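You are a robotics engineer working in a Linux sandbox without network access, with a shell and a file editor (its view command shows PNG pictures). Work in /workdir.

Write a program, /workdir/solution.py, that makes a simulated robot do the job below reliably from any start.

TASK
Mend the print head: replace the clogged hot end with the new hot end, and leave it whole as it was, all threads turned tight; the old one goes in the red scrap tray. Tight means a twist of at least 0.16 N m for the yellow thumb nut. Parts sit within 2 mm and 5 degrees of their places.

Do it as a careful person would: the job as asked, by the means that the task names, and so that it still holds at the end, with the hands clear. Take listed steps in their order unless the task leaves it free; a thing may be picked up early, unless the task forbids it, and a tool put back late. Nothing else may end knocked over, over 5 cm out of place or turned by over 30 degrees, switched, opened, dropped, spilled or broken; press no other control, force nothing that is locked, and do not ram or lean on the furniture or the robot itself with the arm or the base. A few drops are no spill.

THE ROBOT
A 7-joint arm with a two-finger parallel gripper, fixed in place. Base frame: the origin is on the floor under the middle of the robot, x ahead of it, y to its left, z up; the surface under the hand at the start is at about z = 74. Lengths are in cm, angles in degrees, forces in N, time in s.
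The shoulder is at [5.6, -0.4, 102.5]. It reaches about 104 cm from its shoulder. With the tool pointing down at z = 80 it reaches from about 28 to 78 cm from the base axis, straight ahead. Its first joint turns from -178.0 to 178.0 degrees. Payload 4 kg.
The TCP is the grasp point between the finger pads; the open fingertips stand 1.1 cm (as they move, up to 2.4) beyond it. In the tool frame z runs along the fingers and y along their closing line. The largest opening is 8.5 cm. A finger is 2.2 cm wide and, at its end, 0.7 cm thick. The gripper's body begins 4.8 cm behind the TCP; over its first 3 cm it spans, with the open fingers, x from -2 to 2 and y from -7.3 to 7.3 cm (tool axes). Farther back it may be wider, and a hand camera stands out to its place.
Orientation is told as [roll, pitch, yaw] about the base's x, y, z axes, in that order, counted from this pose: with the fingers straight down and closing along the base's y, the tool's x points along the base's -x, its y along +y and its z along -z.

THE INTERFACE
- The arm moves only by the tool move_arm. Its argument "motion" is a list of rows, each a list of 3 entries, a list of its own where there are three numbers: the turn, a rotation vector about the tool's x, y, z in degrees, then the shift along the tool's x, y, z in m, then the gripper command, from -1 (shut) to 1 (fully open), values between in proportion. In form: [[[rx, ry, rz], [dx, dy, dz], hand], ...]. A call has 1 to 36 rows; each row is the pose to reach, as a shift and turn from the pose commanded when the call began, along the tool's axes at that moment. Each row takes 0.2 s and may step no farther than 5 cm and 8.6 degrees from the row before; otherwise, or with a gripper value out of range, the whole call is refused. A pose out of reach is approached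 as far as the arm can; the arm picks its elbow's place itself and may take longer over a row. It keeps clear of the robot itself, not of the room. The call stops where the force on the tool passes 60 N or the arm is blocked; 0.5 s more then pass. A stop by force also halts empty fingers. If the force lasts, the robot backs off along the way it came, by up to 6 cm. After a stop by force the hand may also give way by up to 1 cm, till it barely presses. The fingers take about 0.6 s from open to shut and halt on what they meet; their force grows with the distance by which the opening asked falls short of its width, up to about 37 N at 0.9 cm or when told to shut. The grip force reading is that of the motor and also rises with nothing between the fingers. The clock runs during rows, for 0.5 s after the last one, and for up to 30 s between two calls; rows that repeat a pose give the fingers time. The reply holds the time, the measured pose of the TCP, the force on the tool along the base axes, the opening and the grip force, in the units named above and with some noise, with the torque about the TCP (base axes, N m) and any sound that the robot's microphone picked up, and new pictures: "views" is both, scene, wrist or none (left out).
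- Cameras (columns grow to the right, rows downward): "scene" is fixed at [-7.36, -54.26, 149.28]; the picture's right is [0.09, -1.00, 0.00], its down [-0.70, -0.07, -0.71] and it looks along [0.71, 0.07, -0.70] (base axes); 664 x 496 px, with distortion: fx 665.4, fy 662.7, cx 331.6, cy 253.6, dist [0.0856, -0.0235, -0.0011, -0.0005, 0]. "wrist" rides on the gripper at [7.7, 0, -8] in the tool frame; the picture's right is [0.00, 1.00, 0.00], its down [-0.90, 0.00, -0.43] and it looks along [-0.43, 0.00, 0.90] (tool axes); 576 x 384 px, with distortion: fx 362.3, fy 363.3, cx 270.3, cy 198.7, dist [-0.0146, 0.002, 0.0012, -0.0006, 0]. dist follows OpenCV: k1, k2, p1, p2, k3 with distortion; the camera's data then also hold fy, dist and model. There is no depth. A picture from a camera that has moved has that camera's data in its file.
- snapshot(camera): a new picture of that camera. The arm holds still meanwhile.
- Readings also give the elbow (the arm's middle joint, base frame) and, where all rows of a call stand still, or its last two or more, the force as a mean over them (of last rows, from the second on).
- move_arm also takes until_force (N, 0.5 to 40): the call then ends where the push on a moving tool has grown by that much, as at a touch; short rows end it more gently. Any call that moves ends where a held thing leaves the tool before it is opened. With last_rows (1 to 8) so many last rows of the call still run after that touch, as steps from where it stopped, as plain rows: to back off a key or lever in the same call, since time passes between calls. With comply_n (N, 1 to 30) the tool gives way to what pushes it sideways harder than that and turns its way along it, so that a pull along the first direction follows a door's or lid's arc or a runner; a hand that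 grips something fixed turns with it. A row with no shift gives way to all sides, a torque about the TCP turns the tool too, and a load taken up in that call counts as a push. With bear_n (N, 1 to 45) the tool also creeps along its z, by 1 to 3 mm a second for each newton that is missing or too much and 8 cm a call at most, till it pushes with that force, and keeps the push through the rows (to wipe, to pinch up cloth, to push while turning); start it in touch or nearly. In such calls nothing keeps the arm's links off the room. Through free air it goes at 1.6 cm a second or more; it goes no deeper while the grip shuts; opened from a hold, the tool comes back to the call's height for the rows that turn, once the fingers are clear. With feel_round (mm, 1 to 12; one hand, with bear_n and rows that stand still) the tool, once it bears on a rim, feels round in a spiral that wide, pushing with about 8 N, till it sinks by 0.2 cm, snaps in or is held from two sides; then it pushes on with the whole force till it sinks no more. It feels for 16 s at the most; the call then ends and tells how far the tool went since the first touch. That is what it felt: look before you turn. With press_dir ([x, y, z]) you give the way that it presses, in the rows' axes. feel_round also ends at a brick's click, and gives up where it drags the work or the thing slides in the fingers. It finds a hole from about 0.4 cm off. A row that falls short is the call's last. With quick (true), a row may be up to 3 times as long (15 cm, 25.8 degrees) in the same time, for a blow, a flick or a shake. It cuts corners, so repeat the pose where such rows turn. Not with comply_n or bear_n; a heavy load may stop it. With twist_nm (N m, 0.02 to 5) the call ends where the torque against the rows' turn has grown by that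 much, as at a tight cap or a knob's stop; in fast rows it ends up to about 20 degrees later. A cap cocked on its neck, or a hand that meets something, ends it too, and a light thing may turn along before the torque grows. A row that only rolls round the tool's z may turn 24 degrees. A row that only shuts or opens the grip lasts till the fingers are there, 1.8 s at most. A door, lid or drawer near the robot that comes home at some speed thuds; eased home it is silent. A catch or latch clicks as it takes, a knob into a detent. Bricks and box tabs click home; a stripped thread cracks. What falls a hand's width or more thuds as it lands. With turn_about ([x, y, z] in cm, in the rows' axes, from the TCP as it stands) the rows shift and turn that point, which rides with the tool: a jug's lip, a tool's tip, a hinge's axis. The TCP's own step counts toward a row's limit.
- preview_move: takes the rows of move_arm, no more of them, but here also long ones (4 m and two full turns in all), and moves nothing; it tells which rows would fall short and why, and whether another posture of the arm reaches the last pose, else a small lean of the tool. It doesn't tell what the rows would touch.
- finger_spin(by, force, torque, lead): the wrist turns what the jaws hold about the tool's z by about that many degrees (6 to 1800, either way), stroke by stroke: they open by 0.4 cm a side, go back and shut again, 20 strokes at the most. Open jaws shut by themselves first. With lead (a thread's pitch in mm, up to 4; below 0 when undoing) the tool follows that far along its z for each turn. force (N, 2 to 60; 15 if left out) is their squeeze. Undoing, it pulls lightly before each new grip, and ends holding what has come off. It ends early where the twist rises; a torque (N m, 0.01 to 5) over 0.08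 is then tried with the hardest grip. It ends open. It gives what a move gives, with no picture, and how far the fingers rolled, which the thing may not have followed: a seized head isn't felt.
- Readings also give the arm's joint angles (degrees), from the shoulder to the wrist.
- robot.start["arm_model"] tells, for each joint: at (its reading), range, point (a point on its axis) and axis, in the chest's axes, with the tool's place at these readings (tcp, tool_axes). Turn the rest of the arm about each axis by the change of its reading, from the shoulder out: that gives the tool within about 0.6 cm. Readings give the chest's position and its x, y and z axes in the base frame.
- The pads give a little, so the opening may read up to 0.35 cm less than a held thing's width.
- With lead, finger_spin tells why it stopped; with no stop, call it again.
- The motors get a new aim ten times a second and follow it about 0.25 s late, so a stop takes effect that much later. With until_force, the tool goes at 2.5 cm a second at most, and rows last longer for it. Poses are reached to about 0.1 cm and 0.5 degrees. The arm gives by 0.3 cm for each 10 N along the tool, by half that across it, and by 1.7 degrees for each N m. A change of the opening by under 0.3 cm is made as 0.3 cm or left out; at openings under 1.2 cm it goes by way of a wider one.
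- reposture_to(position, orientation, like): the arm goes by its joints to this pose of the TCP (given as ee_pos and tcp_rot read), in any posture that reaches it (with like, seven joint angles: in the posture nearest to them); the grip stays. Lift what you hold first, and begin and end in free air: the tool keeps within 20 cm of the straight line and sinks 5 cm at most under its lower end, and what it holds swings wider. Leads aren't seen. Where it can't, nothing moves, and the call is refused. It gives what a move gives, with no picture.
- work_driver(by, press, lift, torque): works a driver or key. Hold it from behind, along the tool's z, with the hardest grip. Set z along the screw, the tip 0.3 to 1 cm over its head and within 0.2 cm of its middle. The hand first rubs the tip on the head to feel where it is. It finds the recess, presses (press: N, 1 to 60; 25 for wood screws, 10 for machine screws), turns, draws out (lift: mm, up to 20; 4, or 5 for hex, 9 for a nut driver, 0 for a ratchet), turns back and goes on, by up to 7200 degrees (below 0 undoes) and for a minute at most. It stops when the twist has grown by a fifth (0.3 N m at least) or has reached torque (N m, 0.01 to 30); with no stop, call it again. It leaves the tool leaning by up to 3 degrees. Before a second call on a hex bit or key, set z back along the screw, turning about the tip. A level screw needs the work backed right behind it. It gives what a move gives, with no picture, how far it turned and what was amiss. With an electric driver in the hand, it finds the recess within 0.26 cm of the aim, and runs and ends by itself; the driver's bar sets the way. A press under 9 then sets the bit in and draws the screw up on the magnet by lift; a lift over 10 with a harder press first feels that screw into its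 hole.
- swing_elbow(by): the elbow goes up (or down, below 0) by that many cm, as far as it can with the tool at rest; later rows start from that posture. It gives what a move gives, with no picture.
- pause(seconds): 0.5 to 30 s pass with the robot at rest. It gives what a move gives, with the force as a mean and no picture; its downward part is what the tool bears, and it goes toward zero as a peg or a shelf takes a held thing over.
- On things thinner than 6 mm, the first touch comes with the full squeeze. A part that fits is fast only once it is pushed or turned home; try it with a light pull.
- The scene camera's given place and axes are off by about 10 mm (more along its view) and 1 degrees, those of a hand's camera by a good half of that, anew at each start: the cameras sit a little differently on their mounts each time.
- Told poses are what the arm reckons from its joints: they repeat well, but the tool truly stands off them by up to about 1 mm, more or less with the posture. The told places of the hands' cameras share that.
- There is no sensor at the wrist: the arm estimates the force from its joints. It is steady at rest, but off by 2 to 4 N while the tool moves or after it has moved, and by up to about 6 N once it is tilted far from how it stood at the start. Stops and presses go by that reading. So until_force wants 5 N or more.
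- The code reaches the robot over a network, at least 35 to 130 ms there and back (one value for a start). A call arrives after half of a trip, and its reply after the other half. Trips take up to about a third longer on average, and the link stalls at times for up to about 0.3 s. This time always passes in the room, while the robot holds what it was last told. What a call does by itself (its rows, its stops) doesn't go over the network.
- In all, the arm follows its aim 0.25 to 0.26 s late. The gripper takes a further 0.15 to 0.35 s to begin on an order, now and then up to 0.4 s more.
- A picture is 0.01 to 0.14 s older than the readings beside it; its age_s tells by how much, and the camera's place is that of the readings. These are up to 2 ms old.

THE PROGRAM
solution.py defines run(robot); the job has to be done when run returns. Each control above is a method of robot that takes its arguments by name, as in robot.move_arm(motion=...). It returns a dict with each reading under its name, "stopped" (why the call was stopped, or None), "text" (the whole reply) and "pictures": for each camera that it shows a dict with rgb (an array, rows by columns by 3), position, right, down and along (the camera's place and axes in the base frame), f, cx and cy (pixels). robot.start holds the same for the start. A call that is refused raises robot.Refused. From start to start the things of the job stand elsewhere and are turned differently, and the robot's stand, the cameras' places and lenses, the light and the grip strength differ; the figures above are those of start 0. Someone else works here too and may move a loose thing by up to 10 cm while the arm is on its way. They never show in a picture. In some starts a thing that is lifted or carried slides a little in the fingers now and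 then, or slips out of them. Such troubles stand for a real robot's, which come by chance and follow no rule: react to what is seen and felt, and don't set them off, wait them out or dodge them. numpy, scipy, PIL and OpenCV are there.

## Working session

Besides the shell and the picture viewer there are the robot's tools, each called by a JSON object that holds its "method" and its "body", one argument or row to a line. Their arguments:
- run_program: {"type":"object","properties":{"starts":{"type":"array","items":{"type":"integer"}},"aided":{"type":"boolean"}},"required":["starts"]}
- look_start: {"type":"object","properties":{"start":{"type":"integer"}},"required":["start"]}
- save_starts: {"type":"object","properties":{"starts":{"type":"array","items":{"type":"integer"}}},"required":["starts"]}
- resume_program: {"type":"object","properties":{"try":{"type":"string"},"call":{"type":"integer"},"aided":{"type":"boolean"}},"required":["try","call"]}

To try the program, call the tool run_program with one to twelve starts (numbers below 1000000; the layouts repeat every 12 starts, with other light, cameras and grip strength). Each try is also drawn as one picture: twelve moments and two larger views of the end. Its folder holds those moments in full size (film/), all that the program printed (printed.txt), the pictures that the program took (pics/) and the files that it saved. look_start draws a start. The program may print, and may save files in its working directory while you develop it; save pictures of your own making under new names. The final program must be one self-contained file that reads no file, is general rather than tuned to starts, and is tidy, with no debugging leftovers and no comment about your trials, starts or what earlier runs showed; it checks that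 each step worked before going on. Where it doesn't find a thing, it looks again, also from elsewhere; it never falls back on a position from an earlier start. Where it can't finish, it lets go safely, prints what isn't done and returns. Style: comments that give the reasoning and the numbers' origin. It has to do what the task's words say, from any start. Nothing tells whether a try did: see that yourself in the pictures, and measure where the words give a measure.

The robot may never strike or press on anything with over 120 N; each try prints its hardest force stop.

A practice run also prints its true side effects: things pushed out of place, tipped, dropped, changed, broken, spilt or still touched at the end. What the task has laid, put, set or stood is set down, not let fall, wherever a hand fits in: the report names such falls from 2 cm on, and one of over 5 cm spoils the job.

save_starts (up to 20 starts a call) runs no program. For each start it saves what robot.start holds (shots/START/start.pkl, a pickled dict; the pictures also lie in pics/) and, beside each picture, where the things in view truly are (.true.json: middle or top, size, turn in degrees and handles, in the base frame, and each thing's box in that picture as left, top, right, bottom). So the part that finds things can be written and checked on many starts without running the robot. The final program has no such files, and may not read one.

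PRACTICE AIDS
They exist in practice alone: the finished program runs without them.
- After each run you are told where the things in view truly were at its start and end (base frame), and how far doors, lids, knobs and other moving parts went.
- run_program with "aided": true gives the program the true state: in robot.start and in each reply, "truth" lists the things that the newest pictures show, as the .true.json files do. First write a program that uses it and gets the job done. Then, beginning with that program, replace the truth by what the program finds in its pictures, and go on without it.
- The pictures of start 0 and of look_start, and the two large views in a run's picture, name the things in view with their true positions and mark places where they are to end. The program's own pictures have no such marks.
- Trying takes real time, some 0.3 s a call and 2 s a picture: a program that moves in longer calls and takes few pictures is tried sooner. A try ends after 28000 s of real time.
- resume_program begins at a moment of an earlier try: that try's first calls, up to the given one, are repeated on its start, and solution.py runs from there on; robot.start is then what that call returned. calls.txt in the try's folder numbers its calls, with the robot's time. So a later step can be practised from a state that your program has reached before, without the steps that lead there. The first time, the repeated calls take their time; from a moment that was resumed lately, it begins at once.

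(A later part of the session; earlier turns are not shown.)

```bash
cd /workdir; ls; ls runs | tail -15; wc -l dev/p*.py; cat dev/build.sh; cat dev/n.sh
```

```text
dev
pics
runs
shots
solution.py
start0
022_start7
022_start8
022_start9
023_start12
023_start13
023_start14
023_start15
023_start16
023_start17
023_start18
023_start19
023_start20
023_start21
023_start22
023_start23
   80 dev/p1_geom.py
  270 dev/p2_vision.py
  242 dev/p3_models.py
  261 dev/p4_arm.py
  329 dev/p5_find.py
  656 dev/p6_job.py
 1838 total
#!/bin/bash
# build.sh                      clean build
# build.sh t_x.py [run tag]     dev build, optionally with a checkpoint embedded
cd /workdir
if [ -z "$1" ]; then cat dev/p[0-9]_*.py | grep -v '^\s*note(' > solution.py
else
  cat dev/p[0-9]_*.py dev/hooks.py > solution.py
  if [ -n "$2" ]; then python3 -c "
import pickle,base64,sys
c=pickle.load(open('runs/$2/check.pkl','rb'))['$3']; print('resume call',c['n'],file=sys.stderr)
print('STATE =',repr(base64.b64encode(pickle.dumps(c)).decode()))" >> solution.py; fi
  cat dev/$1 >> solution.py
fi
python3 -c "import ast;ast.parse(open('/workdir/solution.py').read())" && python3 -m pyflakes solution.py 2>/dev/null | head
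#!/bin/bash
# n.sh RUN [tail n] [regex]: compact notes
grep -E "${3:-.}" /workdir/runs/$1/notes.txt | grep -vE "\] (pull|lean |CHECKPOINT|tray|spin)|^  |^Trace" | tail -${2:-20} | sed 's/array//g; s/np.float64//g; s/  */ /g; s/\(\.[0-9][0-9]\)[0-9]/\1/g' | cut -c1-${4:-140}
```

```bash
cd /workdir; cat dev/p1_geom.py dev/p2_vision.py dev/p3_models.py
```

```text
import itertools
from collections import namedtuple
from contextlib import contextmanager, suppress
from functools import partial

import cv2
import numpy as np
from scipy.ndimage import gaussian_filter1d
from scipy.optimize import least_squares
from scipy.spatial.transform import Rotation

# --------------------------------------------------------------------------------------
# Frames. A pose is a 4 x 4 matrix; lengths are in cm and angles in degrees throughout.
# --------------------------------------------------------------------------------------


def frame(x=0.0, y=0.0, z=0.0, yaw=0.0):
    """An upright pose."""
    c, s = np.cos(np.radians(yaw)), np.sin(np.radians(yaw))
    return np.array([[c, -s, 0, x], [s, c, 0, y], [0, 0, 1, z], [0, 0, 0, 1.0]])


def screw_motion(six):
    """The pose for a shift (three numbers) and a rotation vector (three more)."""
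    pose = np.eye(4)
    pose[:3, :3] = cv2.Rodrigues(np.radians(np.array(six[3:], float)))[0]
    pose[:3, 3] = six[:3]
    return pose


def pitched(angle):
    """A turn about y, which tips z toward x."""
    return screw_motion([0, 0, 0, 0, angle, 0])


def rolled(angle):
    """A turn about x, which tips y toward z."""
    return screw_motion([0, 0, 0, angle, 0, 0])


def six_of(pose):
    """A pose's shift and rotation vector."""
    return np.r_[pose[:3, 3], Rotation.from_matrix(pose[:3, :3]).as_rotvec(degrees=True)]


def carry(pose, points):
    """Points given in the pose's own frame, told in its parent's."""
    return np.asarray(points, float) @ pose[:3, :3].T + pose[:3, 3]


def wrap(angle, period=360.0):
    return (angle + period / 2) % period - period / 2


def yaw_of(pose):
    return np.degrees(np.arctan2(pose[1, 0], pose[0, 0]))


def lean_of(pose):
    """The angle between the pose's z and the vertical."""
    return np.degrees(np.arccos(np.clip(pose[2, 2], -1, 1)))


def upright(pose):
    return frame(*pose[:3, 3], yaw_of(pose))


def level_distance(a, b):
    return np.hypot(a[0] - b[0], a[1] - b[1])


def box(x0, x1, y0, y1, z0, z1):
    return np.array([[x, y, z] for x in (x0, x1) for y in (y0, y1) for z in (z0, z1)], float)


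inv = np.linalg.inv
# The tool's axes with the fingers straight down. In an upright "hand" frame, pose @ DOWN
# is the tool: the fingers close along y and the camera stands out toward -x.
DOWN = np.diag([-1.0, 1.0, -1.0, 1.0])


# --------------------------------------------------------------------------------------
# Seeing. Each part is a set of edges; a pose is found by drawing those edges onto the
# colour steps in one or more pictures.
# --------------------------------------------------------------------------------------

# RGB weights under which the inside of an edge reads higher than its outside.
BRIGHT = np.array([0.33, 0.34, 0.33])
DARK = -BRIGHT
TEAL = np.array([-1.0, 0.6, 0.4])
ORANGE = np.array([0.9, -0.6, -0.3])
YELLOW = np.array([0.35, 0.55, -0.9])
BLUE = np.array([-0.7, 0.0, 0.7])
STEEL = np.array([-0.3, 0.0, 0.9])
GREY = np.array([-1.0, 0.0, 1.3])
WOOD = np.array([0.80, 0.70, 0.53])  # the bench top's colour, to which pictures are balanced

Patch = namedtuple("Patch", "middle area outline")


def told_camera(picture):
    pose = np.eye(4)
    axes = np.array([picture["right"], picture["down"], picture["along"]], float).T
    pose[:3, :3] = Rotation.from_matrix(axes).as_matrix()
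    pose[:3, 3] = picture["position"]
    return pose


def thick(mask, pixels):
    """The mask without what is thinner than so many pixels."""
    return cv2.morphologyEx(np.uint8(mask), cv2.MORPH_OPEN, np.ones((pixels, pixels)))


def joined(mask, pixels):
    """The mask with gaps of up to so many pixels filled."""
    return cv2.morphologyEx(np.uint8(mask), cv2.MORPH_CLOSE, np.ones((pixels, pixels)))


def outlines_of(mask):
    return cv2.findContours(mask, cv2.RETR_EXTERNAL, cv2.CHAIN_APPROX_NONE)[0]


class View:
    """One picture, colour balanced, with its camera."""

    def __init__(self, picture, pose=None):
        self.pose = told_camera(picture) if pose is None else pose
        self.lens = np.array([[picture["f"], 0, picture["cx"]],
                              [0, picture.get("fy", picture["f"]), picture["cy"]], [0, 0, 1.0]])
        self.dist = np.array(picture.get("dist", np.zeros(5)), float)
        self.rgb = self.balanced(np.asarray(picture["rgb"], np.float32) / 255)
        self.hidden = np.zeros(self.rgb.shape[:2], np.uint8)

    @staticmethod
    def balanced(rgb):
        """Scales the channels so that the bench top has the same colour in any light."""
        pixels = rgb[::4, ::4].reshape(-1, 3)
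        r, g, b = pixels.T + 1e-3
        woody = (b / r > 0.52) & (b / r < 0.85) & (g / r > 0.75) & (g / r < 1.1) & (g > 0.3)
        if woody.mean() < 0.03:
            return rgb
        return rgb * (WOOD / np.median(pixels[woody], axis=0)).astype(np.float32)

    def pixels(self, points, pose=None):
        """Where points of the base frame show, seen from pose (the camera's own by default)."""
        pose = self.pose if pose is None else pose
        local = (np.asarray(points, float) - pose[:3, 3]) @ pose[:3, :3]
        depth = np.maximum(local[..., 2], 0.5)
        x, y = local[..., 0] / depth, local[..., 1] / depth
        k1, k2, p1, p2, k3 = self.dist
        r2 = np.minimum(x * x + y * y, 1.5)  # the lens formula folds back far outside the picture
        gain = 1 + r2 * (k1 + r2 * (k2 + r2 * k3))
        u = x * gain + 2 * p1 * x * y + p2 * (r2 + 2 * x * x)
        v = y * gain + p1 * (r2 + 2 * y * y) + 2 * p2 * x * y
        return np.stack([u, v], -1) * np.diag(self.lens)[:2] + self.lens[:2, 2]

    def on_level(self, uv, z):
        """Where the rays through these pixels meet the level z."""
        flat = cv2.undistortPoints(np.array(uv, float).reshape(-1, 1, 2), self.lens, self.dist)
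        rays = np.c_[flat.reshape(-1, 2), np.ones(len(flat))] @ self.pose[:3, :3].T
        drop = np.minimum(rays[:, 2:], -0.05)
        return self.pose[:3, 3] + rays * (z - self.pose[2, 3]) / drop

    def sample(self, uv, image=None):
        image = self.rgb if image is None else image
        grid = np.asarray(uv, np.float32).reshape(-1, 2)
        padded = np.zeros((-(-len(grid) // 1024) * 1024, 2), np.float32)  # remap wants a 2-D grid
        padded[:len(grid)] = grid
        out = cv2.remap(image, padded.reshape(-1, 1024, 2), None, cv2.INTER_LINEAR,
                        borderMode=cv2.BORDER_REPLICATE)
        return out.reshape(len(padded), -1)[:len(grid)].reshape(uv.shape[:-1] + image.shape[2:])

    def mask_of(self, solids):
        """The pixels covered by convex solids, each given by its corners in the base frame."""
        mask = np.zeros_like(self.hidden)
        for corners in solids:
            uv = np.clip(self.pixels(corners), -5000, 5000).astype(np.int32)
            cv2.fillConvexPoly(mask, cv2.convexHull(uv), 255)
        return mask

    def paint(self, name):
        """The pixels of one colour. Ratios of channels are used, which shade leaves alone."""
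        r, g, b = cv2.split(cv2.GaussianBlur(self.rgb, (0, 0), 0.8) + 0.01)
        tests = {
            "teal": lambda: (r < 0.66 * g) & (b > 0.7 * g) & (b < 1.3 * g) & (g > 0.13),
            "yellow": lambda: (b < 0.47 * g) & (g > 0.76 * r) & (g < 1.1 * r) & (r > 0.3),
            "orange": lambda: (g < 0.56 * r) & (b < 0.78 * g) & (r > 0.3),
            "red": lambda: (g < 0.45 * r) & (b > 0.8 * g) & (b < 0.55 * r) & (r > 0.2),
            "blue": lambda: (b > 1.7 * r) & (b > 1.35 * g) & (b > 0.22),
            "black": lambda: (r < 0.36) & (g < 0.32) & (b < 0.3) & (r < 1.65 * b) & (g < 1.4 * r),
            "rust": lambda: (g < 0.64 * r) & (b < 0.78 * g) & (r > 0.25),
            "steel": lambda: (b > 0.83 * r) & (b < 1.25 * r) & (g > 0.27),
            "white": lambda: (b > 0.85 * r) & (b < 1.2 * r) & (g > 0.45),
            "bench": lambda: (b > 0.56 * r) & (b < 0.8 * r) & (g > 0.8 * r) & (g < 0.97 * r) & (g > 0.3),
        }
        mask = tests[name]() & (self.hidden == 0)
        if name == "rust":  # the strands of plastic on the clogged nozzle, joined into one patch
            mask = joined(mask, 7)
        if name in ("rust", "black"):  # rims and cracks have these colours too
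            mask = thick(mask, 6)
        return np.uint8(mask)

    def patches(self, name, z, least):
        """Patches of a colour with their middles and areas (cm2) on the level z, largest first."""
        found = []
        for outline in outlines_of(joined(self.paint(name), 3)):
            if len(outline) >= 8:
                m = cv2.moments(self.on_level(outline, z)[:, :2].astype(np.float32))
                if m["m00"] > least:
                    middle = np.array([m["m10"] / m["m00"], m["m01"] / m["m00"], z])
                    found.append(Patch(middle, m["m00"], outline))
        return sorted(found, key=lambda patch: -patch.area)

    def shows(self, uv, hidden=None, margin=3):
        rows, columns = self.hidden.shape
        inside = ((uv > margin) & (uv < np.array([columns, rows]) - 1 - margin)).all(-1)
        return inside & (self.sample(uv, self.hidden if hidden is None else hidden) == 0)


def edges(points, along, outward, colour, weight=1.0):
    """Edge samples as rows: place, direction, way out, RGB weights, and say in the fit."""
    n = len(points)
    columns = [np.broadcast_to(np.asarray(c, float), (n, 3)) for c in (points, along, outward, colour)]
    return np.hstack(columns + [np.full((n, 1), weight)])


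def circle(x, y, z, radius, count, colour, weight=1.0):
    angle = (np.arange(count) + 0.5) * 2 * np.pi / count
    out = np.c_[np.cos(angle), np.sin(angle), np.zeros(count)]
    return edges([x, y, z] + radius * out, np.cross([0, 0, 1], out), out, colour, weight)


def line(start, end, count, colour, weight=1.0):
    """A level edge with the inside on its left."""
    way = np.subtract(end, start) / np.linalg.norm(np.subtract(end, start))
    return edges(np.linspace(start, end, count), way, np.cross(way, [0, 0, 1]), colour, weight)


def rectangle(half_x, half_y, z, count, colour, weight=1.0, corner=0.3):
    a, b = half_x - corner, half_y - corner
    return np.vstack([line((-a, -half_y, z), (a, -half_y, z), count, colour, weight),
                      line((half_x, -b, z), (half_x, b, z), count, colour, weight),
                      line((a, half_y, z), (-a, half_y, z), count, colour, weight),
                      line((-half_x, b, z), (-half_x, -b, z), count, colour, weight)])


def facing(rim, eye):
    """The sine of the angle by which the wall under each edge sample faces the camera."""
    sight = eye - rim[:, :3]
    return (sight * rim[:, 6:9]).sum(1) / np.linalg.norm(sight, axis=1)


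def silhouette(rim, z_bottom, eye):
    """A prism's outline: the top rim over hidden walls and the foot of walls that show."""
    rim = rim.copy()
    rim[facing(rim, eye) > 0, 2] = z_bottom
    return rim


def edges_in_picture(view, rim, pose):
    """Pixels and outward unit normals of edge samples."""
    uv = view.pixels(carry(pose, rim[:, :3]))
    along = view.pixels(carry(pose, rim[:, :3] + 0.01 * rim[:, 3:6])) - uv
    out = view.pixels(carry(pose, rim[:, :3] + 0.01 * rim[:, 6:9])) - uv
    normal = along[:, ::-1] * [1, -1] / (np.linalg.norm(along, axis=1, keepdims=True) + 1e-9)
    return uv, normal * np.where((normal * out).sum(1) < 0, -1, 1)[:, None]


def match_edges(view, model, pose, reach, hidden):
    """Seeks each edge sample's colour step within reach pixels across the edge.

    Returns the samples that were found, their pixels and normals, and how many were sought.
    """
    rim = model(carry(inv(pose), view.pose[:3, 3]))
    uv, normal = edges_in_picture(view, rim, pose)
    seen = view.shows(uv, hidden)
    rim, uv, normal = rim[seen], uv[seen], normal[seen]
    if not len(rim):
        return rim, uv, normal, 0
    steps = np.arange(-reach - 2, reach + 2.01, 0.5)
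    across = uv[:, None] + normal[:, None] * steps[:, None]
    along = (normal[:, ::-1] * [1, -1])[:, None]
    colours = sum(view.sample(across + k * along) for k in (-0.8, 0, 0.8)) / 3
    fall = -2 * gaussian_filter1d((colours * rim[:, None, 9:12]).sum(2), 1.4, axis=1, order=1)
    peak = (fall[:, 4:-4] >= fall[:, 3:-5]) & (fall[:, 4:-4] > fall[:, 5:-3])
    nearness = np.exp(-0.5 * (steps[4:-4] / reach) ** 2)
    best = np.argmax(fall[:, 4:-4] * peak * nearness, axis=1)
    rows = np.arange(len(rim))
    before, top, after = (fall[rows, best + k] for k in (3, 4, 5))
    found = peak[rows, best] & (top > 0.012)  # per pixel; the grain stays below this
    shift = steps[best + 4] + 0.25 * (before - after) / np.minimum(before - 2 * top + after, -1e-9)
    return rim[found], (uv + normal * shift[:, None])[found], normal[found], len(rim)


def misses(view, match, pose, camera=None):
    """How many pixels the matched samples lie off their colour steps."""
    rim, uv, normal, _ = match
    return ((view.pixels(carry(pose, rim[:, :3]), camera) - uv) * normal).sum(1)


def softened(miss, scale):
    """Residuals whose squares sum to Cauchy's loss, so that a wrong match pulls little."""
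    return np.sign(miss) * scale * np.sqrt(np.log1p((miss / scale) ** 2))


def fit_pose(views, model, guess, doubt, solids=(), reaches=(6, 4, 2.5, 2)):
    """Refines a part's pose; returns it with the share of its edges that fit within 1 px.

    doubt holds the guess's standard deviations along and about the part's own axes;
    a zero keeps that freedom fixed. solids are things that stand in front of the part.
    """
    doubt = np.asarray(doubt, float)
    masks = [view.hidden | view.mask_of(solids) for view in views]
    change = np.zeros(6)
    for reach in reaches:
        pose = guess @ screw_motion(change * doubt)
        matches = [match_edges(v, model, pose, reach, m) for v, m in zip(views, masks)]

        def residuals(trial):
            moved = guess @ screw_motion(trial * doubt)
            pulls = [softened(misses(v, m, moved), reach / 4) * m[0][:, 12] for v, m in zip(views, matches)]
            return np.concatenate(pulls + [1.5 * trial])  # neighbouring samples err alike

        change = least_squares(residuals, change, method="lm", max_nfev=100).x
    pose = guess @ screw_motion(change * doubt)
    fitting = sum((abs(misses(v, m, pose)) < 1.0).sum() for v, m in zip(views, matches))
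    return pose, fitting / max(sum(m[3] for m in matches), 30)


def search_pose(view, model, guesses, span, step, solids=()):
    """The best of the guessed poses, each shifted over a level grid, and its score.

    The score is the mean colour step across the edges, capped so that no few edges rule.
    """
    hidden = view.hidden | view.mask_of(solids)
    grid = np.arange(-span, span + step / 2, step)
    shifts = np.array([[x, y, 0] for x in grid for y in grid])
    best, best_score = guesses[0], -1.0
    for guess in guesses:
        rim = model(carry(inv(guess), view.pose[:3, 3]))
        rim = rim[np.linspace(0, len(rim) - 1, min(len(rim), 170)).astype(int)]
        normal = edges_in_picture(view, rim, guess)[1]
        uv = view.pixels(carry(guess, rim[:, :3]) + shifts[:, None])
        fall = ((view.sample(uv - 1.8 * normal) - view.sample(uv + 1.8 * normal)) * rim[:, 9:12]).sum(2)
        seen = view.shows(uv, hidden)
        score = (np.clip(fall, -0.15, 0.15) * seen).sum(1) / np.maximum(seen.sum(1), 0.6 * len(rim)) / 0.15
        if score.max() > best_score:
            best, best_score = frame(*shifts[score.argmax()]) @ guess, score.max()
    return best, best_score


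# --------------------------------------------------------------------------------------
# The parts. Sizes were measured in calibrated close-up pictures. The head's frame lies on
# the bench under its middle, with x away from the nozzle; a flat part's or a nut's lies
# in the middle of its foot, the hot end's in the middle of its fins.
# --------------------------------------------------------------------------------------

STUDS = ((-2.0, 2.0), (2.0, -2.0))
STUD_TOP = 7.55
GRILLE_TOP = 6.9
PLATE_HALF = 6.2
# What stays on the bench: the plate, the carriage, the hot end's saddles and the studs.
FIXTURE = ([box(-PLATE_HALF, PLATE_HALF, -PLATE_HALF, PLATE_HALF, 0, 1.3), box(-4, 4, -3.6, 3.6, 0, 2.0),
            box(-1.9, 2.4, -1.2, 1.2, 0, 4.0)]
           + [box(x - 0.4, x + 0.4, y - 0.4, y + 0.4, 0, STUD_TOP) for x, y in STUDS])
PITCH = 0.07  # M4
NUT_HEIGHT = 1.5
FIN_RADIUS = 1.1
TRAY_SIZE, TRAY_RIM, TRAY_FLOOR = (11.0, 14.0), 2.8, 0.4
CARD_SLOPE = 2.0  # an A3 sheet whose top stands 26.6 cm high
CORNERS = [(a, b) for a in (-1, 1) for b in (-1, 1)]
BEARINGS = np.array([(np.cos(a), np.sin(a)) for a in np.radians(np.arange(0, 360, 15))])


def placed(model, pose):
    """A model as it shows when it stands at pose within another's frame."""
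    def moved(eye):
        rim = model(carry(inv(pose), eye)).copy()
        rim[:, :3] = carry(pose, rim[:, :3])
        rim[:, 3:6], rim[:, 6:9] = rim[:, 3:6] @ pose[:3, :3].T, rim[:, 6:9] @ pose[:3, :3].T
        return rim
    return moved


def unblocked(rim, eye, corners):
    """The edge samples whose line of sight misses the upright box with these corners."""
    sight = eye - rim[:, :3] + 1e-9
    ends = (np.array([corners.min(0), corners.max(0)])[:, None] - rim[:, :3]) / sight
    return rim[np.maximum(ends.min(0).max(1), 0) > ends.max(0).min(1)]


SCREWS = np.vstack([circle(5 * a, 5 * b, 1.31, 0.38, 16, STEEL) for a, b in CORNERS]
                   + [circle(5 * a, 5 * b, 1.33, 0.155, 8, DARK) for a, b in CORNERS])
CARRIAGE = rectangle(4.0, 3.6, 1.91, 14, GREY)
GRILLE_HOLES = np.vstack([circle(0.6 * i, 0.6 * j, 0.8, 0.22, 8, DARK)
                          for i in range(-3, 4) for j in range(-3, 4) if i * i + j * j <= 10])
FAN_FACE = np.vstack([circle(0, 0, 0.98, 0.86, 40, BRIGHT), circle(0, 0, 1.0, 2.31, 40, 3 * DARK, 0.7)])
SHROUD_FACE = np.vstack([circle(2 * a, 2 * b, 3.055, 0.285, 10, DARK, 0.6) for a, b in CORNERS]
                        + [line((-1.617, -0.42, 3.1), (-1.617, 0.42, 3.1), 8, -ORANGE),
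                           line((-1.734, 0.512, 3.1), (-2.277, 0.09, 3.1), 7, -ORANGE),
                           line((-2.277, -0.09, 3.1), (-1.734, -0.512, 3.1), 7, -ORANGE)])


def base_edges(eye):
    """The plate's screws and the grey carriage."""
    return np.vstack([SCREWS, silhouette(CARRIAGE, 1.38, eye)])


def grille_edges(eye):
    return np.vstack([GRILLE_HOLES, silhouette(rectangle(2.5, 2.5, 0.8, 16, TEAL, 0.5), 0, eye)])


def fan_edges(eye):
    return np.vstack([FAN_FACE, silhouette(rectangle(2.5, 2.5, 1.0, 14, DARK), 0, eye)])


def shroud_edges(eye):
    """Its top face; the feet of the two side walls add a cue for its lean."""
    rim = rectangle(2.5, 2.5, 3.1, 14, ORANGE, corner=0.35)
    bore = circle(0, 0, 3.1, 1.4, 36, -ORANGE)
    near = facing(bore, eye) > 0  # the far half shows the bore's own orange wall
    feet = silhouette(rim, 0, eye)
    feet = feet[(feet[:, 2] == 0) & (abs(feet[:, 1]) > 1.65)]
    return np.vstack([SHROUD_FACE, rim[facing(rim, eye) < 0], bore[near], feet])


def nut_edges(eye):
    """The outline of the eight-lobed knob, which stands on a narrower boss, and its bore."""
    angle = np.arange(64) * 2 * np.pi / 64
    out = np.c_[np.cos(angle), np.sin(angle), np.zeros(64)]
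    radius, slope = 1.171 - 0.069 * np.cos(8 * angle), 0.552 * np.sin(8 * angle)
    along = np.cross([0, 0, 1], out) * radius[:, None] + out * slope[:, None]
    rim = edges(out * radius[:, None] + [0, 0, 1.47], along, out, YELLOW)
    clear = abs(facing(rim, eye)) > 0.04  # where the outline changes rims, lobes hide each other
    return np.vstack([silhouette(rim, 0.43, eye)[clear], circle(0, 0, 1.42, 0.32, 10, -YELLOW, 0.4)])


def whole_head_edges(eye):
    """The head as it stands at first, with the lobes of its nuts left out."""
    rim = np.vstack([unblocked(base_edges(eye), eye, box(-2.6, 2.6, -2.6, 2.6, 2, 7)),
                     placed(grille_edges, frame(z=6.1))(eye)])
    for x, y in STUDS:
        rim = unblocked(rim, eye, box(x - 1.15, x + 1.15, y - 1.15, y + 1.15, 7.2, 8.4))
    return rim


# The hot end as cylinders along x (from, to, radius): sock, fins, flange and collet.
HOT_END = ((-2.74, -1.78, 0.8), (-1.3, 1.3, FIN_RADIUS), (2.3, 2.7, 0.8), (2.7, 3.0, 0.385))


def ring(x, radius, angle, outward, colour, weight=1.0):
    """Edge samples round the x axis; outward gives the way out as (radial, axial)."""
    out = np.c_[np.zeros(len(angle)), np.cos(angle), np.sin(angle)]
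    return edges([x, 0, 0] + radius * out, np.cross([1, 0, 0], out),
                 outward[0] * out + [outward[1], 0, 0], colour, weight)


def cylinder_outline(x0, x1, radius, eye, colour, chamfer=0.0):
    toward = np.arctan2(eye[2], eye[1])
    graze = np.arccos(min(radius / np.hypot(*eye[1:]), 1))
    rim = []
    for angle in (toward - graze, toward + graze):
        out = np.array([0, np.cos(angle), np.sin(angle)])
        x = np.linspace(x0 + 0.07, x1 - 0.07, int((x1 - x0) / 0.15) + 3)
        rim.append(edges(np.outer(x, [1, 0, 0]) + radius * out, [1, 0, 0], out, colour))
    half = np.linspace(-0.85, 0.85, 13)
    for x, r, end in ((x0 - chamfer, radius - chamfer, -1), (x1, radius, 1)):
        # A face that shows is outlined by its far half, a hidden one by its near half.
        arc = np.pi + half * (np.pi - graze) if end * (eye[0] - x) > 0 else half * graze
        rim.append(ring(x, r, toward + arc, (1, end), colour))
    return np.vstack(rim)


def hot_end_edges(eye, sock=BLUE):
    """The sock and the black collet. The steel mirrors the bench and has no outline to trust."""
    rim = np.vstack([cylinder_outline(*HOT_END[0], eye, sock, 0.3), cylinder_outline(*HOT_END[3], eye, DARK)])
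    points, sight = rim[:, :3] + 0.04 * rim[:, 6:9], eye - rim[:, :3]
    a, b = (sight[:, 1:] ** 2).sum(1), (points[:, 1:] * sight[:, 1:]).sum(1)
    clear = np.ones(len(rim), bool)
    for x0, x1, radius in HOT_END:  # drop the samples whose line of sight runs through a cylinder
        root = np.sqrt(np.maximum(b * b - a * ((points[:, 1:] ** 2).sum(1) - radius ** 2), 0))
        ends = (np.array([[x0], [x1]]) - points[:, 0]) / (sight[:, 0] + 1e-9)
        enter, leave = np.maximum((-b - root) / a, ends.min(0)), np.minimum((-b + root) / a, ends.max(0))
        clear &= (enter >= leave) | (leave <= 0)
    return rim[clear]


def old_hot_end_edges(eye):
    """Burnt plastic hides the front of its black sock, but the first fin stands out against the back."""
    rim = hot_end_edges(eye, DARK)
    rim = rim[rim[:, 0] > HOT_END[0][0]]
    fin = ring(-1.35, FIN_RADIUS, np.arctan2(eye[2], eye[1]) + np.linspace(-0.6, 0.6, 13), (1, -1), BRIGHT)
    return np.vstack([rim, fin]) if eye[0] > -1.3 else rim


def prism(outline, *levels):
    return np.array([(x, y, z) for x, y in outline for z in levels])


class Part:
    """A loose part: how it looks, how it is held, and where it belongs and is.

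    Rows of six numbers count along and about its own axes.
    """

    model = None  # gives its edges as they show to an eye in its own frame
    hull = None  # the corners of a convex body round it
    patch = None  # the middle of what has its colour
    areas = None  # the least and most of that (cm2) that a picture from above may show
    mark = None  # a point of its face that stands out from what lies 1.2 cm to each side
    period = 360  # the turn after which its outline is the same
    width = None  # between the fingers
    tips = None  # the fingertips' height in its frame as it is put in
    seat_doubt = [0.2, 0.2, 0.2, 2, 2, 3]  # how freely it sits on the head
    hold_doubt = [0.2, 0.1, 0.1, 1, 3, 1.5]  # and in the fingers, whose pads fix its y, roll and yaw
    hold_limit = [0.25, 0.2, 0.25, 3, 4, 5]  # farther off than this, the fingers would be in the way

    def __init__(self, name, colour, seat):
        self.name, self.colour = name, colour
        self.seat = seat  # its pose in the head's frame
        self.hold = frame(z=self.tips + tip_drop(self.width), yaw=180)  # the hand's in its own
        self.middle = np.array([0, 0, (self.hull[:, 2].min() + self.hull[:, 2].max()) / 2])
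        self.mounted = True
        self.pose = None  # where it was last seen or put
        self.spot = None  # a free place for it on the bench

    def bottom(self, pose):
        return carry(pose, self.hull)[:, 2].min()

    def grips(self):
        """Frames in its own along whose y the fingers can close on it, each with its width."""
        return [(frame(*self.middle, turn), self.width) for turn in range(0, 360, self.period)]

    def squared(self, held):
        """Its pose in the hand's frame, without turns that make no difference."""
        return held

    def sits_well(self, held):
        return (abs(six_of(self.hold @ held)) < self.hold_limit).all()


class Layer(Part):
    """One of the 5 x 5 cm parts that are stacked on the studs."""

    period, width = 90, 5.0

    def __init__(self, name, colour, model, foot, height, tips, mark):
        self.model, self.tips, self.mark, self.areas = model, tips, mark, (1 + 2 * height, 75.0)
        outline = [(a * x, b * y) for a, b in CORNERS for x, y in ((2.5, 2.33), (2.33, 2.5))]
        self.hull, self.patch = prism(outline, 0, height), np.array([0, 0, height / 2])
        super().__init__(name, colour, frame(z=foot))


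class Nut(Part):
    model, period, tips = staticmethod(nut_edges), 45, 0.25
    patch, areas = np.array([0, 0, 0.9]), (1.5, 14.0)
    hull = np.vstack([prism(1.18 * BEARINGS, 0.43, 1.47), prism(0.7 * BEARINGS, 0)])
    width = 2.29  # over two lobes a side
    seat_doubt = [0.03, 0.03, 0.3, 0, 0, 5]
    # Too little of it shows between the fingers to tell a slide along z from one along x.
    # So every slide is read as one along x, and a nut that has slid is taken anew.
    hold_doubt, hold_limit = [0.2, 0.1, 0.02, 0, 0.3, 1.5], [0.12, 0.2, 0.25, 3, 4, 10]

    def __init__(self, name, x, y):
        super().__init__(name, "yellow", frame(x, y, GRILLE_TOP))

    def squared(self, held):
        """Any lobe is as good as another."""
        return min((held @ frame(yaw=turn) for turn in range(0, 360, 45)), key=lambda pose: pose[1, 1])


class HotEnd(Part):
    areas = (0.6, 6.0)
    hull = np.array([(x, *(radius * way)) for *ends, radius in HOT_END + ((-3.6, -3.1, 0.2),)
                     for x in ends for way in BEARINGS])  # the last piece is the nozzle
    width, tips = 2 * FIN_RADIUS, -0.65
    seat_doubt = [0.2, 0.2, 0.2, 0, 2, 3]

    def __init__(self, name, colour, model, patch):
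        self.model, self.patch = model, np.array([patch, 0, 0])
        super().__init__(name, colour, frame(z=3.5))

    def grips(self):
        """Across the fins, from any side; or end to end, where there is no room beside it."""
        across = [(frame(shift) @ rolled(roll) @ frame(yaw=turn), self.width)
                  for shift in np.arange(-3, 4) * 0.6 for roll in range(-24, 25, 12) for turn in (0, 180)]
        return across + [(frame(-0.3, yaw=turn), np.ptp(self.hull[:, 0])) for turn in (-90, 90)]

    def squared(self, held):
        """It is round, so its roll is counted from the fingers."""
        return held @ rolled(-np.degrees(np.arctan2(held[2, 1], held[2, 2])))
```

```bash
cd /workdir; cat dev/p4_arm.py
```

```text
# --------------------------------------------------------------------------------------
# The arm. Poses are those of the hand frame: at the TCP, z up along the fingers.
# --------------------------------------------------------------------------------------

FULL_OPENING = 8.5
WRIST_LENGTH = 31.0  # from the TCP up to the wrist's pitch joint (robot.start["arm_model"])
ARM_SPAN = 71.6  # shoulder to that joint, with the elbow still bent by about 25 degrees
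ARM_FOLD = 28.0  # the same with the elbow nearly at its limit
HALF_PAD = 1.1
# How far the hand may tip about its closing line with its fingertips on the bench before
# the camera (below 0) or the other side comes within 1 cm of it.
LEANS = (-41, 51)


class Trouble(Exception):
    """A step didn't work, and trying again hasn't helped."""


class Slipped(Exception):
    """The part is no longer between the fingers."""


def tip_drop(opening):
    """How far the fingertips stand below the TCP.

    They swing on 5.7 cm links, between the 1.1 cm (open) and 2.4 cm that the robot's data give.
    """
    return 2.4 - 5.7 + np.sqrt(5.7 ** 2 - (opening / 2 - 0.62) ** 2)


def finger_boxes(opening):
    """Pads, finger backs and links as boxes in the hand frame."""
    half, tip = opening / 2, -tip_drop(opening)
    one_side = [box(-1.15, 1.15, half, half + 0.8, tip, tip + 3.8),
                box(-1.2, 1.2, half + 0.3, half + 1.7, tip + 1.6, tip + 3.8),
                box(-1.5, 1.5, half, half + 2.6, tip + 3.4, tip + 5.6),
                box(-2.0, 2.0, 0.0, half + 4.0, tip + 5.2, 8.0)]
    return one_side + [corners * [1, -1, 1] for corners in one_side]


def fingertips(hand, opening):
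    """The four inner corners of the fingers' ends."""
    return carry(hand, [(a * HALF_PAD, b * opening / 2, -tip_drop(opening)) for a, b in CORNERS])


def lifted(hand, height):
    """The hand moved up by height, as straight as can be without a shift along its closing line."""
    way = np.array([0, 0, 1]) - hand[2, 1] * hand[:3, 1]
    return frame(*(way * height / way[2])) @ hand


def kept_above(hand, opening, level):
    return lifted(hand, max(level - fingertips(hand, opening)[:, 2].min(), 0))


def laying(held):
    """How a held part is best laid down: its tip from face up, and the hand's lean for that."""
    pitch = np.degrees(np.arctan2(-held[0, 2], held[2, 2]))
    return next((tip, wrap(pitch + tip)) for tip in (0, -90, 90, 180) if LEANS[0] <= wrap(pitch + tip) <= LEANS[1])


def hand_points(opening):
    """Points all over the underside of the hand, with 0.15 cm to spare sideways.

    The three boxes over the fingers are the camera, its counterpart and the wrist.
    """
    points = []
    for corners in finger_boxes(opening) + [box(-10.3, -2, -2.2, 2.2, 6.5, 12), box(2, 7.5, -2.2, 2.2, 8.5, 14),
                                            box(-9, 5, -5, 5, 13, 20)]:
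        low, high = corners.min(0), corners.max(0)
        points += [(x, y, low[2]) for x in np.linspace(low[0] - 0.15, high[0] + 0.15, 7)
                   for y in np.linspace(low[1] - 0.15, high[1] + 0.15, 5)]
    return np.array(points)


class Arm:
    def __init__(self, robot):
        self.robot = robot
        self.read(robot.start)
        self.aim = self.pose.copy()  # the commanded pose, from which the rows of a call count
        self.opening = min(self.width, FULL_OPENING)  # the commanded opening
        self.mount = inv(self.pose) @ told_camera(robot.start["pictures"]["wrist"])
        joint = robot.start["arm_model"]["point"]
        self.shoulder = np.add(robot.start["chest position"], [joint[0][0], joint[0][1], joint[1][2]])

    def read(self, reply):
        self.pose = np.eye(4)
        self.pose[:3, :3] = Rotation.from_euler("xyz", reply["tcp_rot"], degrees=True).as_matrix()
        self.pose[:3, 3] = reply["ee_pos"]
        self.width = reply["gripper_width"]
        self.force = np.array(reply["wrist_force"], float)
        self.reply = reply
        return reply

    def bearing(self, point):
        """The direction of a point from the arm's first joint."""
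        return np.degrees(np.arctan2(point[1] - self.shoulder[1], point[0] - self.shoulder[0]))

    def roll_of(self, pose):
        """About what the last joint reads there: 0 with the camera on the far side."""
        return wrap(yaw_of(pose) - self.bearing(pose[:3, 3]) - 180)

    def stretch(self, pose):
        return np.linalg.norm(carry(pose, [0, 0, WRIST_LENGTH]) - self.shoulder)

    def can_take(self, pose):
        """Whether the hand can stand so just over the bench, with every joint off its limits."""
        pitch, roll = np.degrees(np.arcsin(np.clip(-pose[2, :2], -1, 1)))
        outward = pose[:3, 2] @ frame(yaw=self.bearing(pose[:3, 3]))[:3, 0]  # past 20 degrees the wrist ends
        return (ARM_FOLD < self.stretch(pose) <= ARM_SPAN and abs(self.roll_of(pose)) < 150 and outward < 0.35
                and lean_of(pose) < LEANS[1] and pitch > LEANS[0] and abs(roll) < 46)

    def twisted(self):
        """Whether the elbow has strayed sideways or the wrist has flipped over."""
        angles = self.reply["joint angles"]
        return abs(angles[2]) > 20 or abs(angles[4]) > 90

    def leaned(self, pose, angle, pivot=(0, 0, 0)):
        """The pose with its top tipped toward the robot, about a point of the hand frame."""
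        about = frame(*carry(pose, pivot), self.bearing(pose[:3, 3]))
        return about @ pitched(-angle) @ inv(about) @ pose

    def within_reach(self, pose, pivot=(0, 0, 0)):
        """The pose, leaned no more than the arm's length asks."""
        for angle in range(0, 46):
            if self.stretch(self.leaned(pose, angle, pivot)) <= ARM_SPAN:
                break
        return self.leaned(pose, angle, pivot)

    def send(self, steps, **options):
        """Runs rows given as shifts and turns in the hand frame; tells whether they all ran."""
        grip = float(np.clip(2 * self.opening / FULL_OPENING - 1, -1, 1))
        flip = np.diag(DOWN)[:3]
        rows = [[(flip * step[3:]).tolist(), (flip * step[:3] / 100).tolist(), grip] for step in steps]
        reply = self.read(self.robot.move_arm(motion=rows, **options))
        self.aim = self.pose.copy() if reply["stopped"] else self.aim @ screw_motion(steps[-1])
        if "left the tool" in (reply["stopped"] or ""):
            raise Slipped
        return not reply["stopped"]

    def move(self, goal, stride=4.0, **options):
        """Goes straight to goal, stride cm a row at most; tells whether it got to the last row.

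        The turn takes the way round that keeps the last joint off its limits at 180 degrees.
        """
        start = self.aim
        turn = (self.roll_of(goal) - self.roll_of(start)
                + wrap(self.bearing(goal[:3, 3]) - self.bearing(start[:3, 3])))
        tip = six_of(inv(frame(yaw=turn) @ start) @ goal)[3:]
        shift = goal[:3, 3] - start[:3, 3]
        count = int(max(np.linalg.norm(shift) / stride, (abs(turn) + np.linalg.norm(tip)) / 8.3)) + 1
        path = []
        for share in np.arange(1, count + 1) / count:
            pose = frame(yaw=turn * share) @ start @ screw_motion(np.r_[0, 0, 0, tip * share])
            pose[:3, 3] = start[:3, 3] + shift * share
            path.append(pose)
        chunk = 20 if abs(turn) > 150 else 36  # a call's rows stay under half a turn
        for first in range(0, count, chunk):
            if not self.send([six_of(inv(self.aim) @ p) for p in path[first:first + chunk]], **options):
                return False
        return True

    def glide(self, goal, stride=4.0):
        """Goes to goal through free air and checks the arrival; False where it was stopped."""
        for _ in range(3):
            if not self.move(goal, stride):
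                return False
            miss = six_of(inv(self.aim) @ self.pose)
            near = np.linalg.norm(miss[:3]) < 0.17 and np.linalg.norm(miss[3:]) < 0.8
            # Friction scatters each arrival by about 0.03 cm, so the reckoning of the commanded
            # pose is drawn only a little toward the reading, unless the two plainly differ.
            self.aim = self.aim @ screw_motion(miss * (0.3 if near else 1.0))
            if near:
                return True
        return np.linalg.norm(miss[:3]) < 0.5

    def rise(self, z, stride=3.0):
        """Goes straight up to the height z, leaning in where the reach ends."""
        if self.aim[2, 3] >= z - 0.05:
            return True
        return self.move(self.within_reach(frame(z=z - self.aim[2, 3]) @ self.aim), stride)

    def travel(self, goal, z, stride=4.0):
        """Up to the height z at least, across, and down to goal."""
        z = max(z, goal[2, 3])
        over = self.within_reach(frame(z=z - goal[2, 3]) @ goal)
        if not self.rise(z, min(stride, 3.0)):
            return False
        if z - goal[2, 3] > 0.05 and not self.move(over, stride):
            return False
        return self.glide(goal, stride)

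    def unwind(self, goal):
        """Goes to goal by the joints, into the plain elbow-up posture."""
        like = [self.bearing(goal[:3, 3]), 45, 0, 60, 0, 75, self.roll_of(goal)]
        angles = Rotation.from_matrix(goal[:3, :3]).as_euler("xyz", degrees=True)
        try:
            self.read(self.robot.reposture_to(position=goal[:3, 3].tolist(), orientation=angles.tolist(),
                                              like=[float(a) for a in like]))
        except self.robot.Refused:
            return self.glide(goal)
        self.aim = self.pose.copy()
        return True

    def settle(self, goal, within=0.04):
        """Goes to goal as nearly as the readings can tell.

        The joints stick on steps under 0.07 cm, so each new try comes down from 0.4 cm above.
        """
        arrived = self.glide(goal, 2.0)
        for _ in range(4):
            if not arrived or np.linalg.norm((self.pose - goal)[:2, 3]) < within:
                break
            self.move(frame(z=0.4) @ goal)
            arrived = self.glide(goal)
        return arrived

    def roll(self, angle, lift=0.0):
        """Turns about the hand's own axis (counter-clockwise from above), rising by lift."""
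        count = int(abs(angle) / 23) + 1  # such rows may turn 24 degrees
        return self.send([np.array([0, 0, lift, 0, 0, angle]) * (k + 1) / count for k in range(count)])

    def roll_about(self, axis, angle, lift):
        """The same about the z of a pose in the hand's frame, in two calls of under half a turn."""
        shares = np.linspace(0, 0.5, int(abs(angle) / 16.6) + 2)[1:]
        steps = [six_of(axis @ frame(z=lift * share, yaw=angle * share) @ inv(axis)) for share in shares]
        return self.send(steps) and self.send(steps)

    def spin_tight(self, torque):
        """Turns a nut on by up to two turns; tells whether the twist rose to torque."""
        reply = self.read(self.robot.finger_spin(by=720, torque=torque, lead=10 * PITCH))
        self.aim, self.opening = self.pose.copy(), self.width
        note('spin', torque, reply["stopped"], reply["fingers rolled"], reply["strokes"])
        return "rose to the torque" in (reply["stopped"] or "")

    def holds(self):
        """Empty fingers go to the opening asked."""
        return self.width > self.opening + 0.2

    def grip(self, opening):
        if opening != self.opening:
            self.opening = opening
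            self.send([np.zeros(6)])
        return self.width

    def look(self):
        """A picture of the hand's camera, at rest and with the fingers masked out.

        The camera's pose is taken from the tool's readings, so that what is seen and what
        is commanded share one frame.
        """
        self.send([np.zeros(6)], views="wrist")
        view = View(self.reply["pictures"]["wrist"], self.pose @ self.mount)
        view.hand = self.pose
        view.hidden = view.mask_of([carry(self.pose, b) for b in finger_boxes(self.width)])
        return view

    def look_from_afar(self):
        return View(self.robot.snapshot(camera="scene")["pictures"]["scene"])
```

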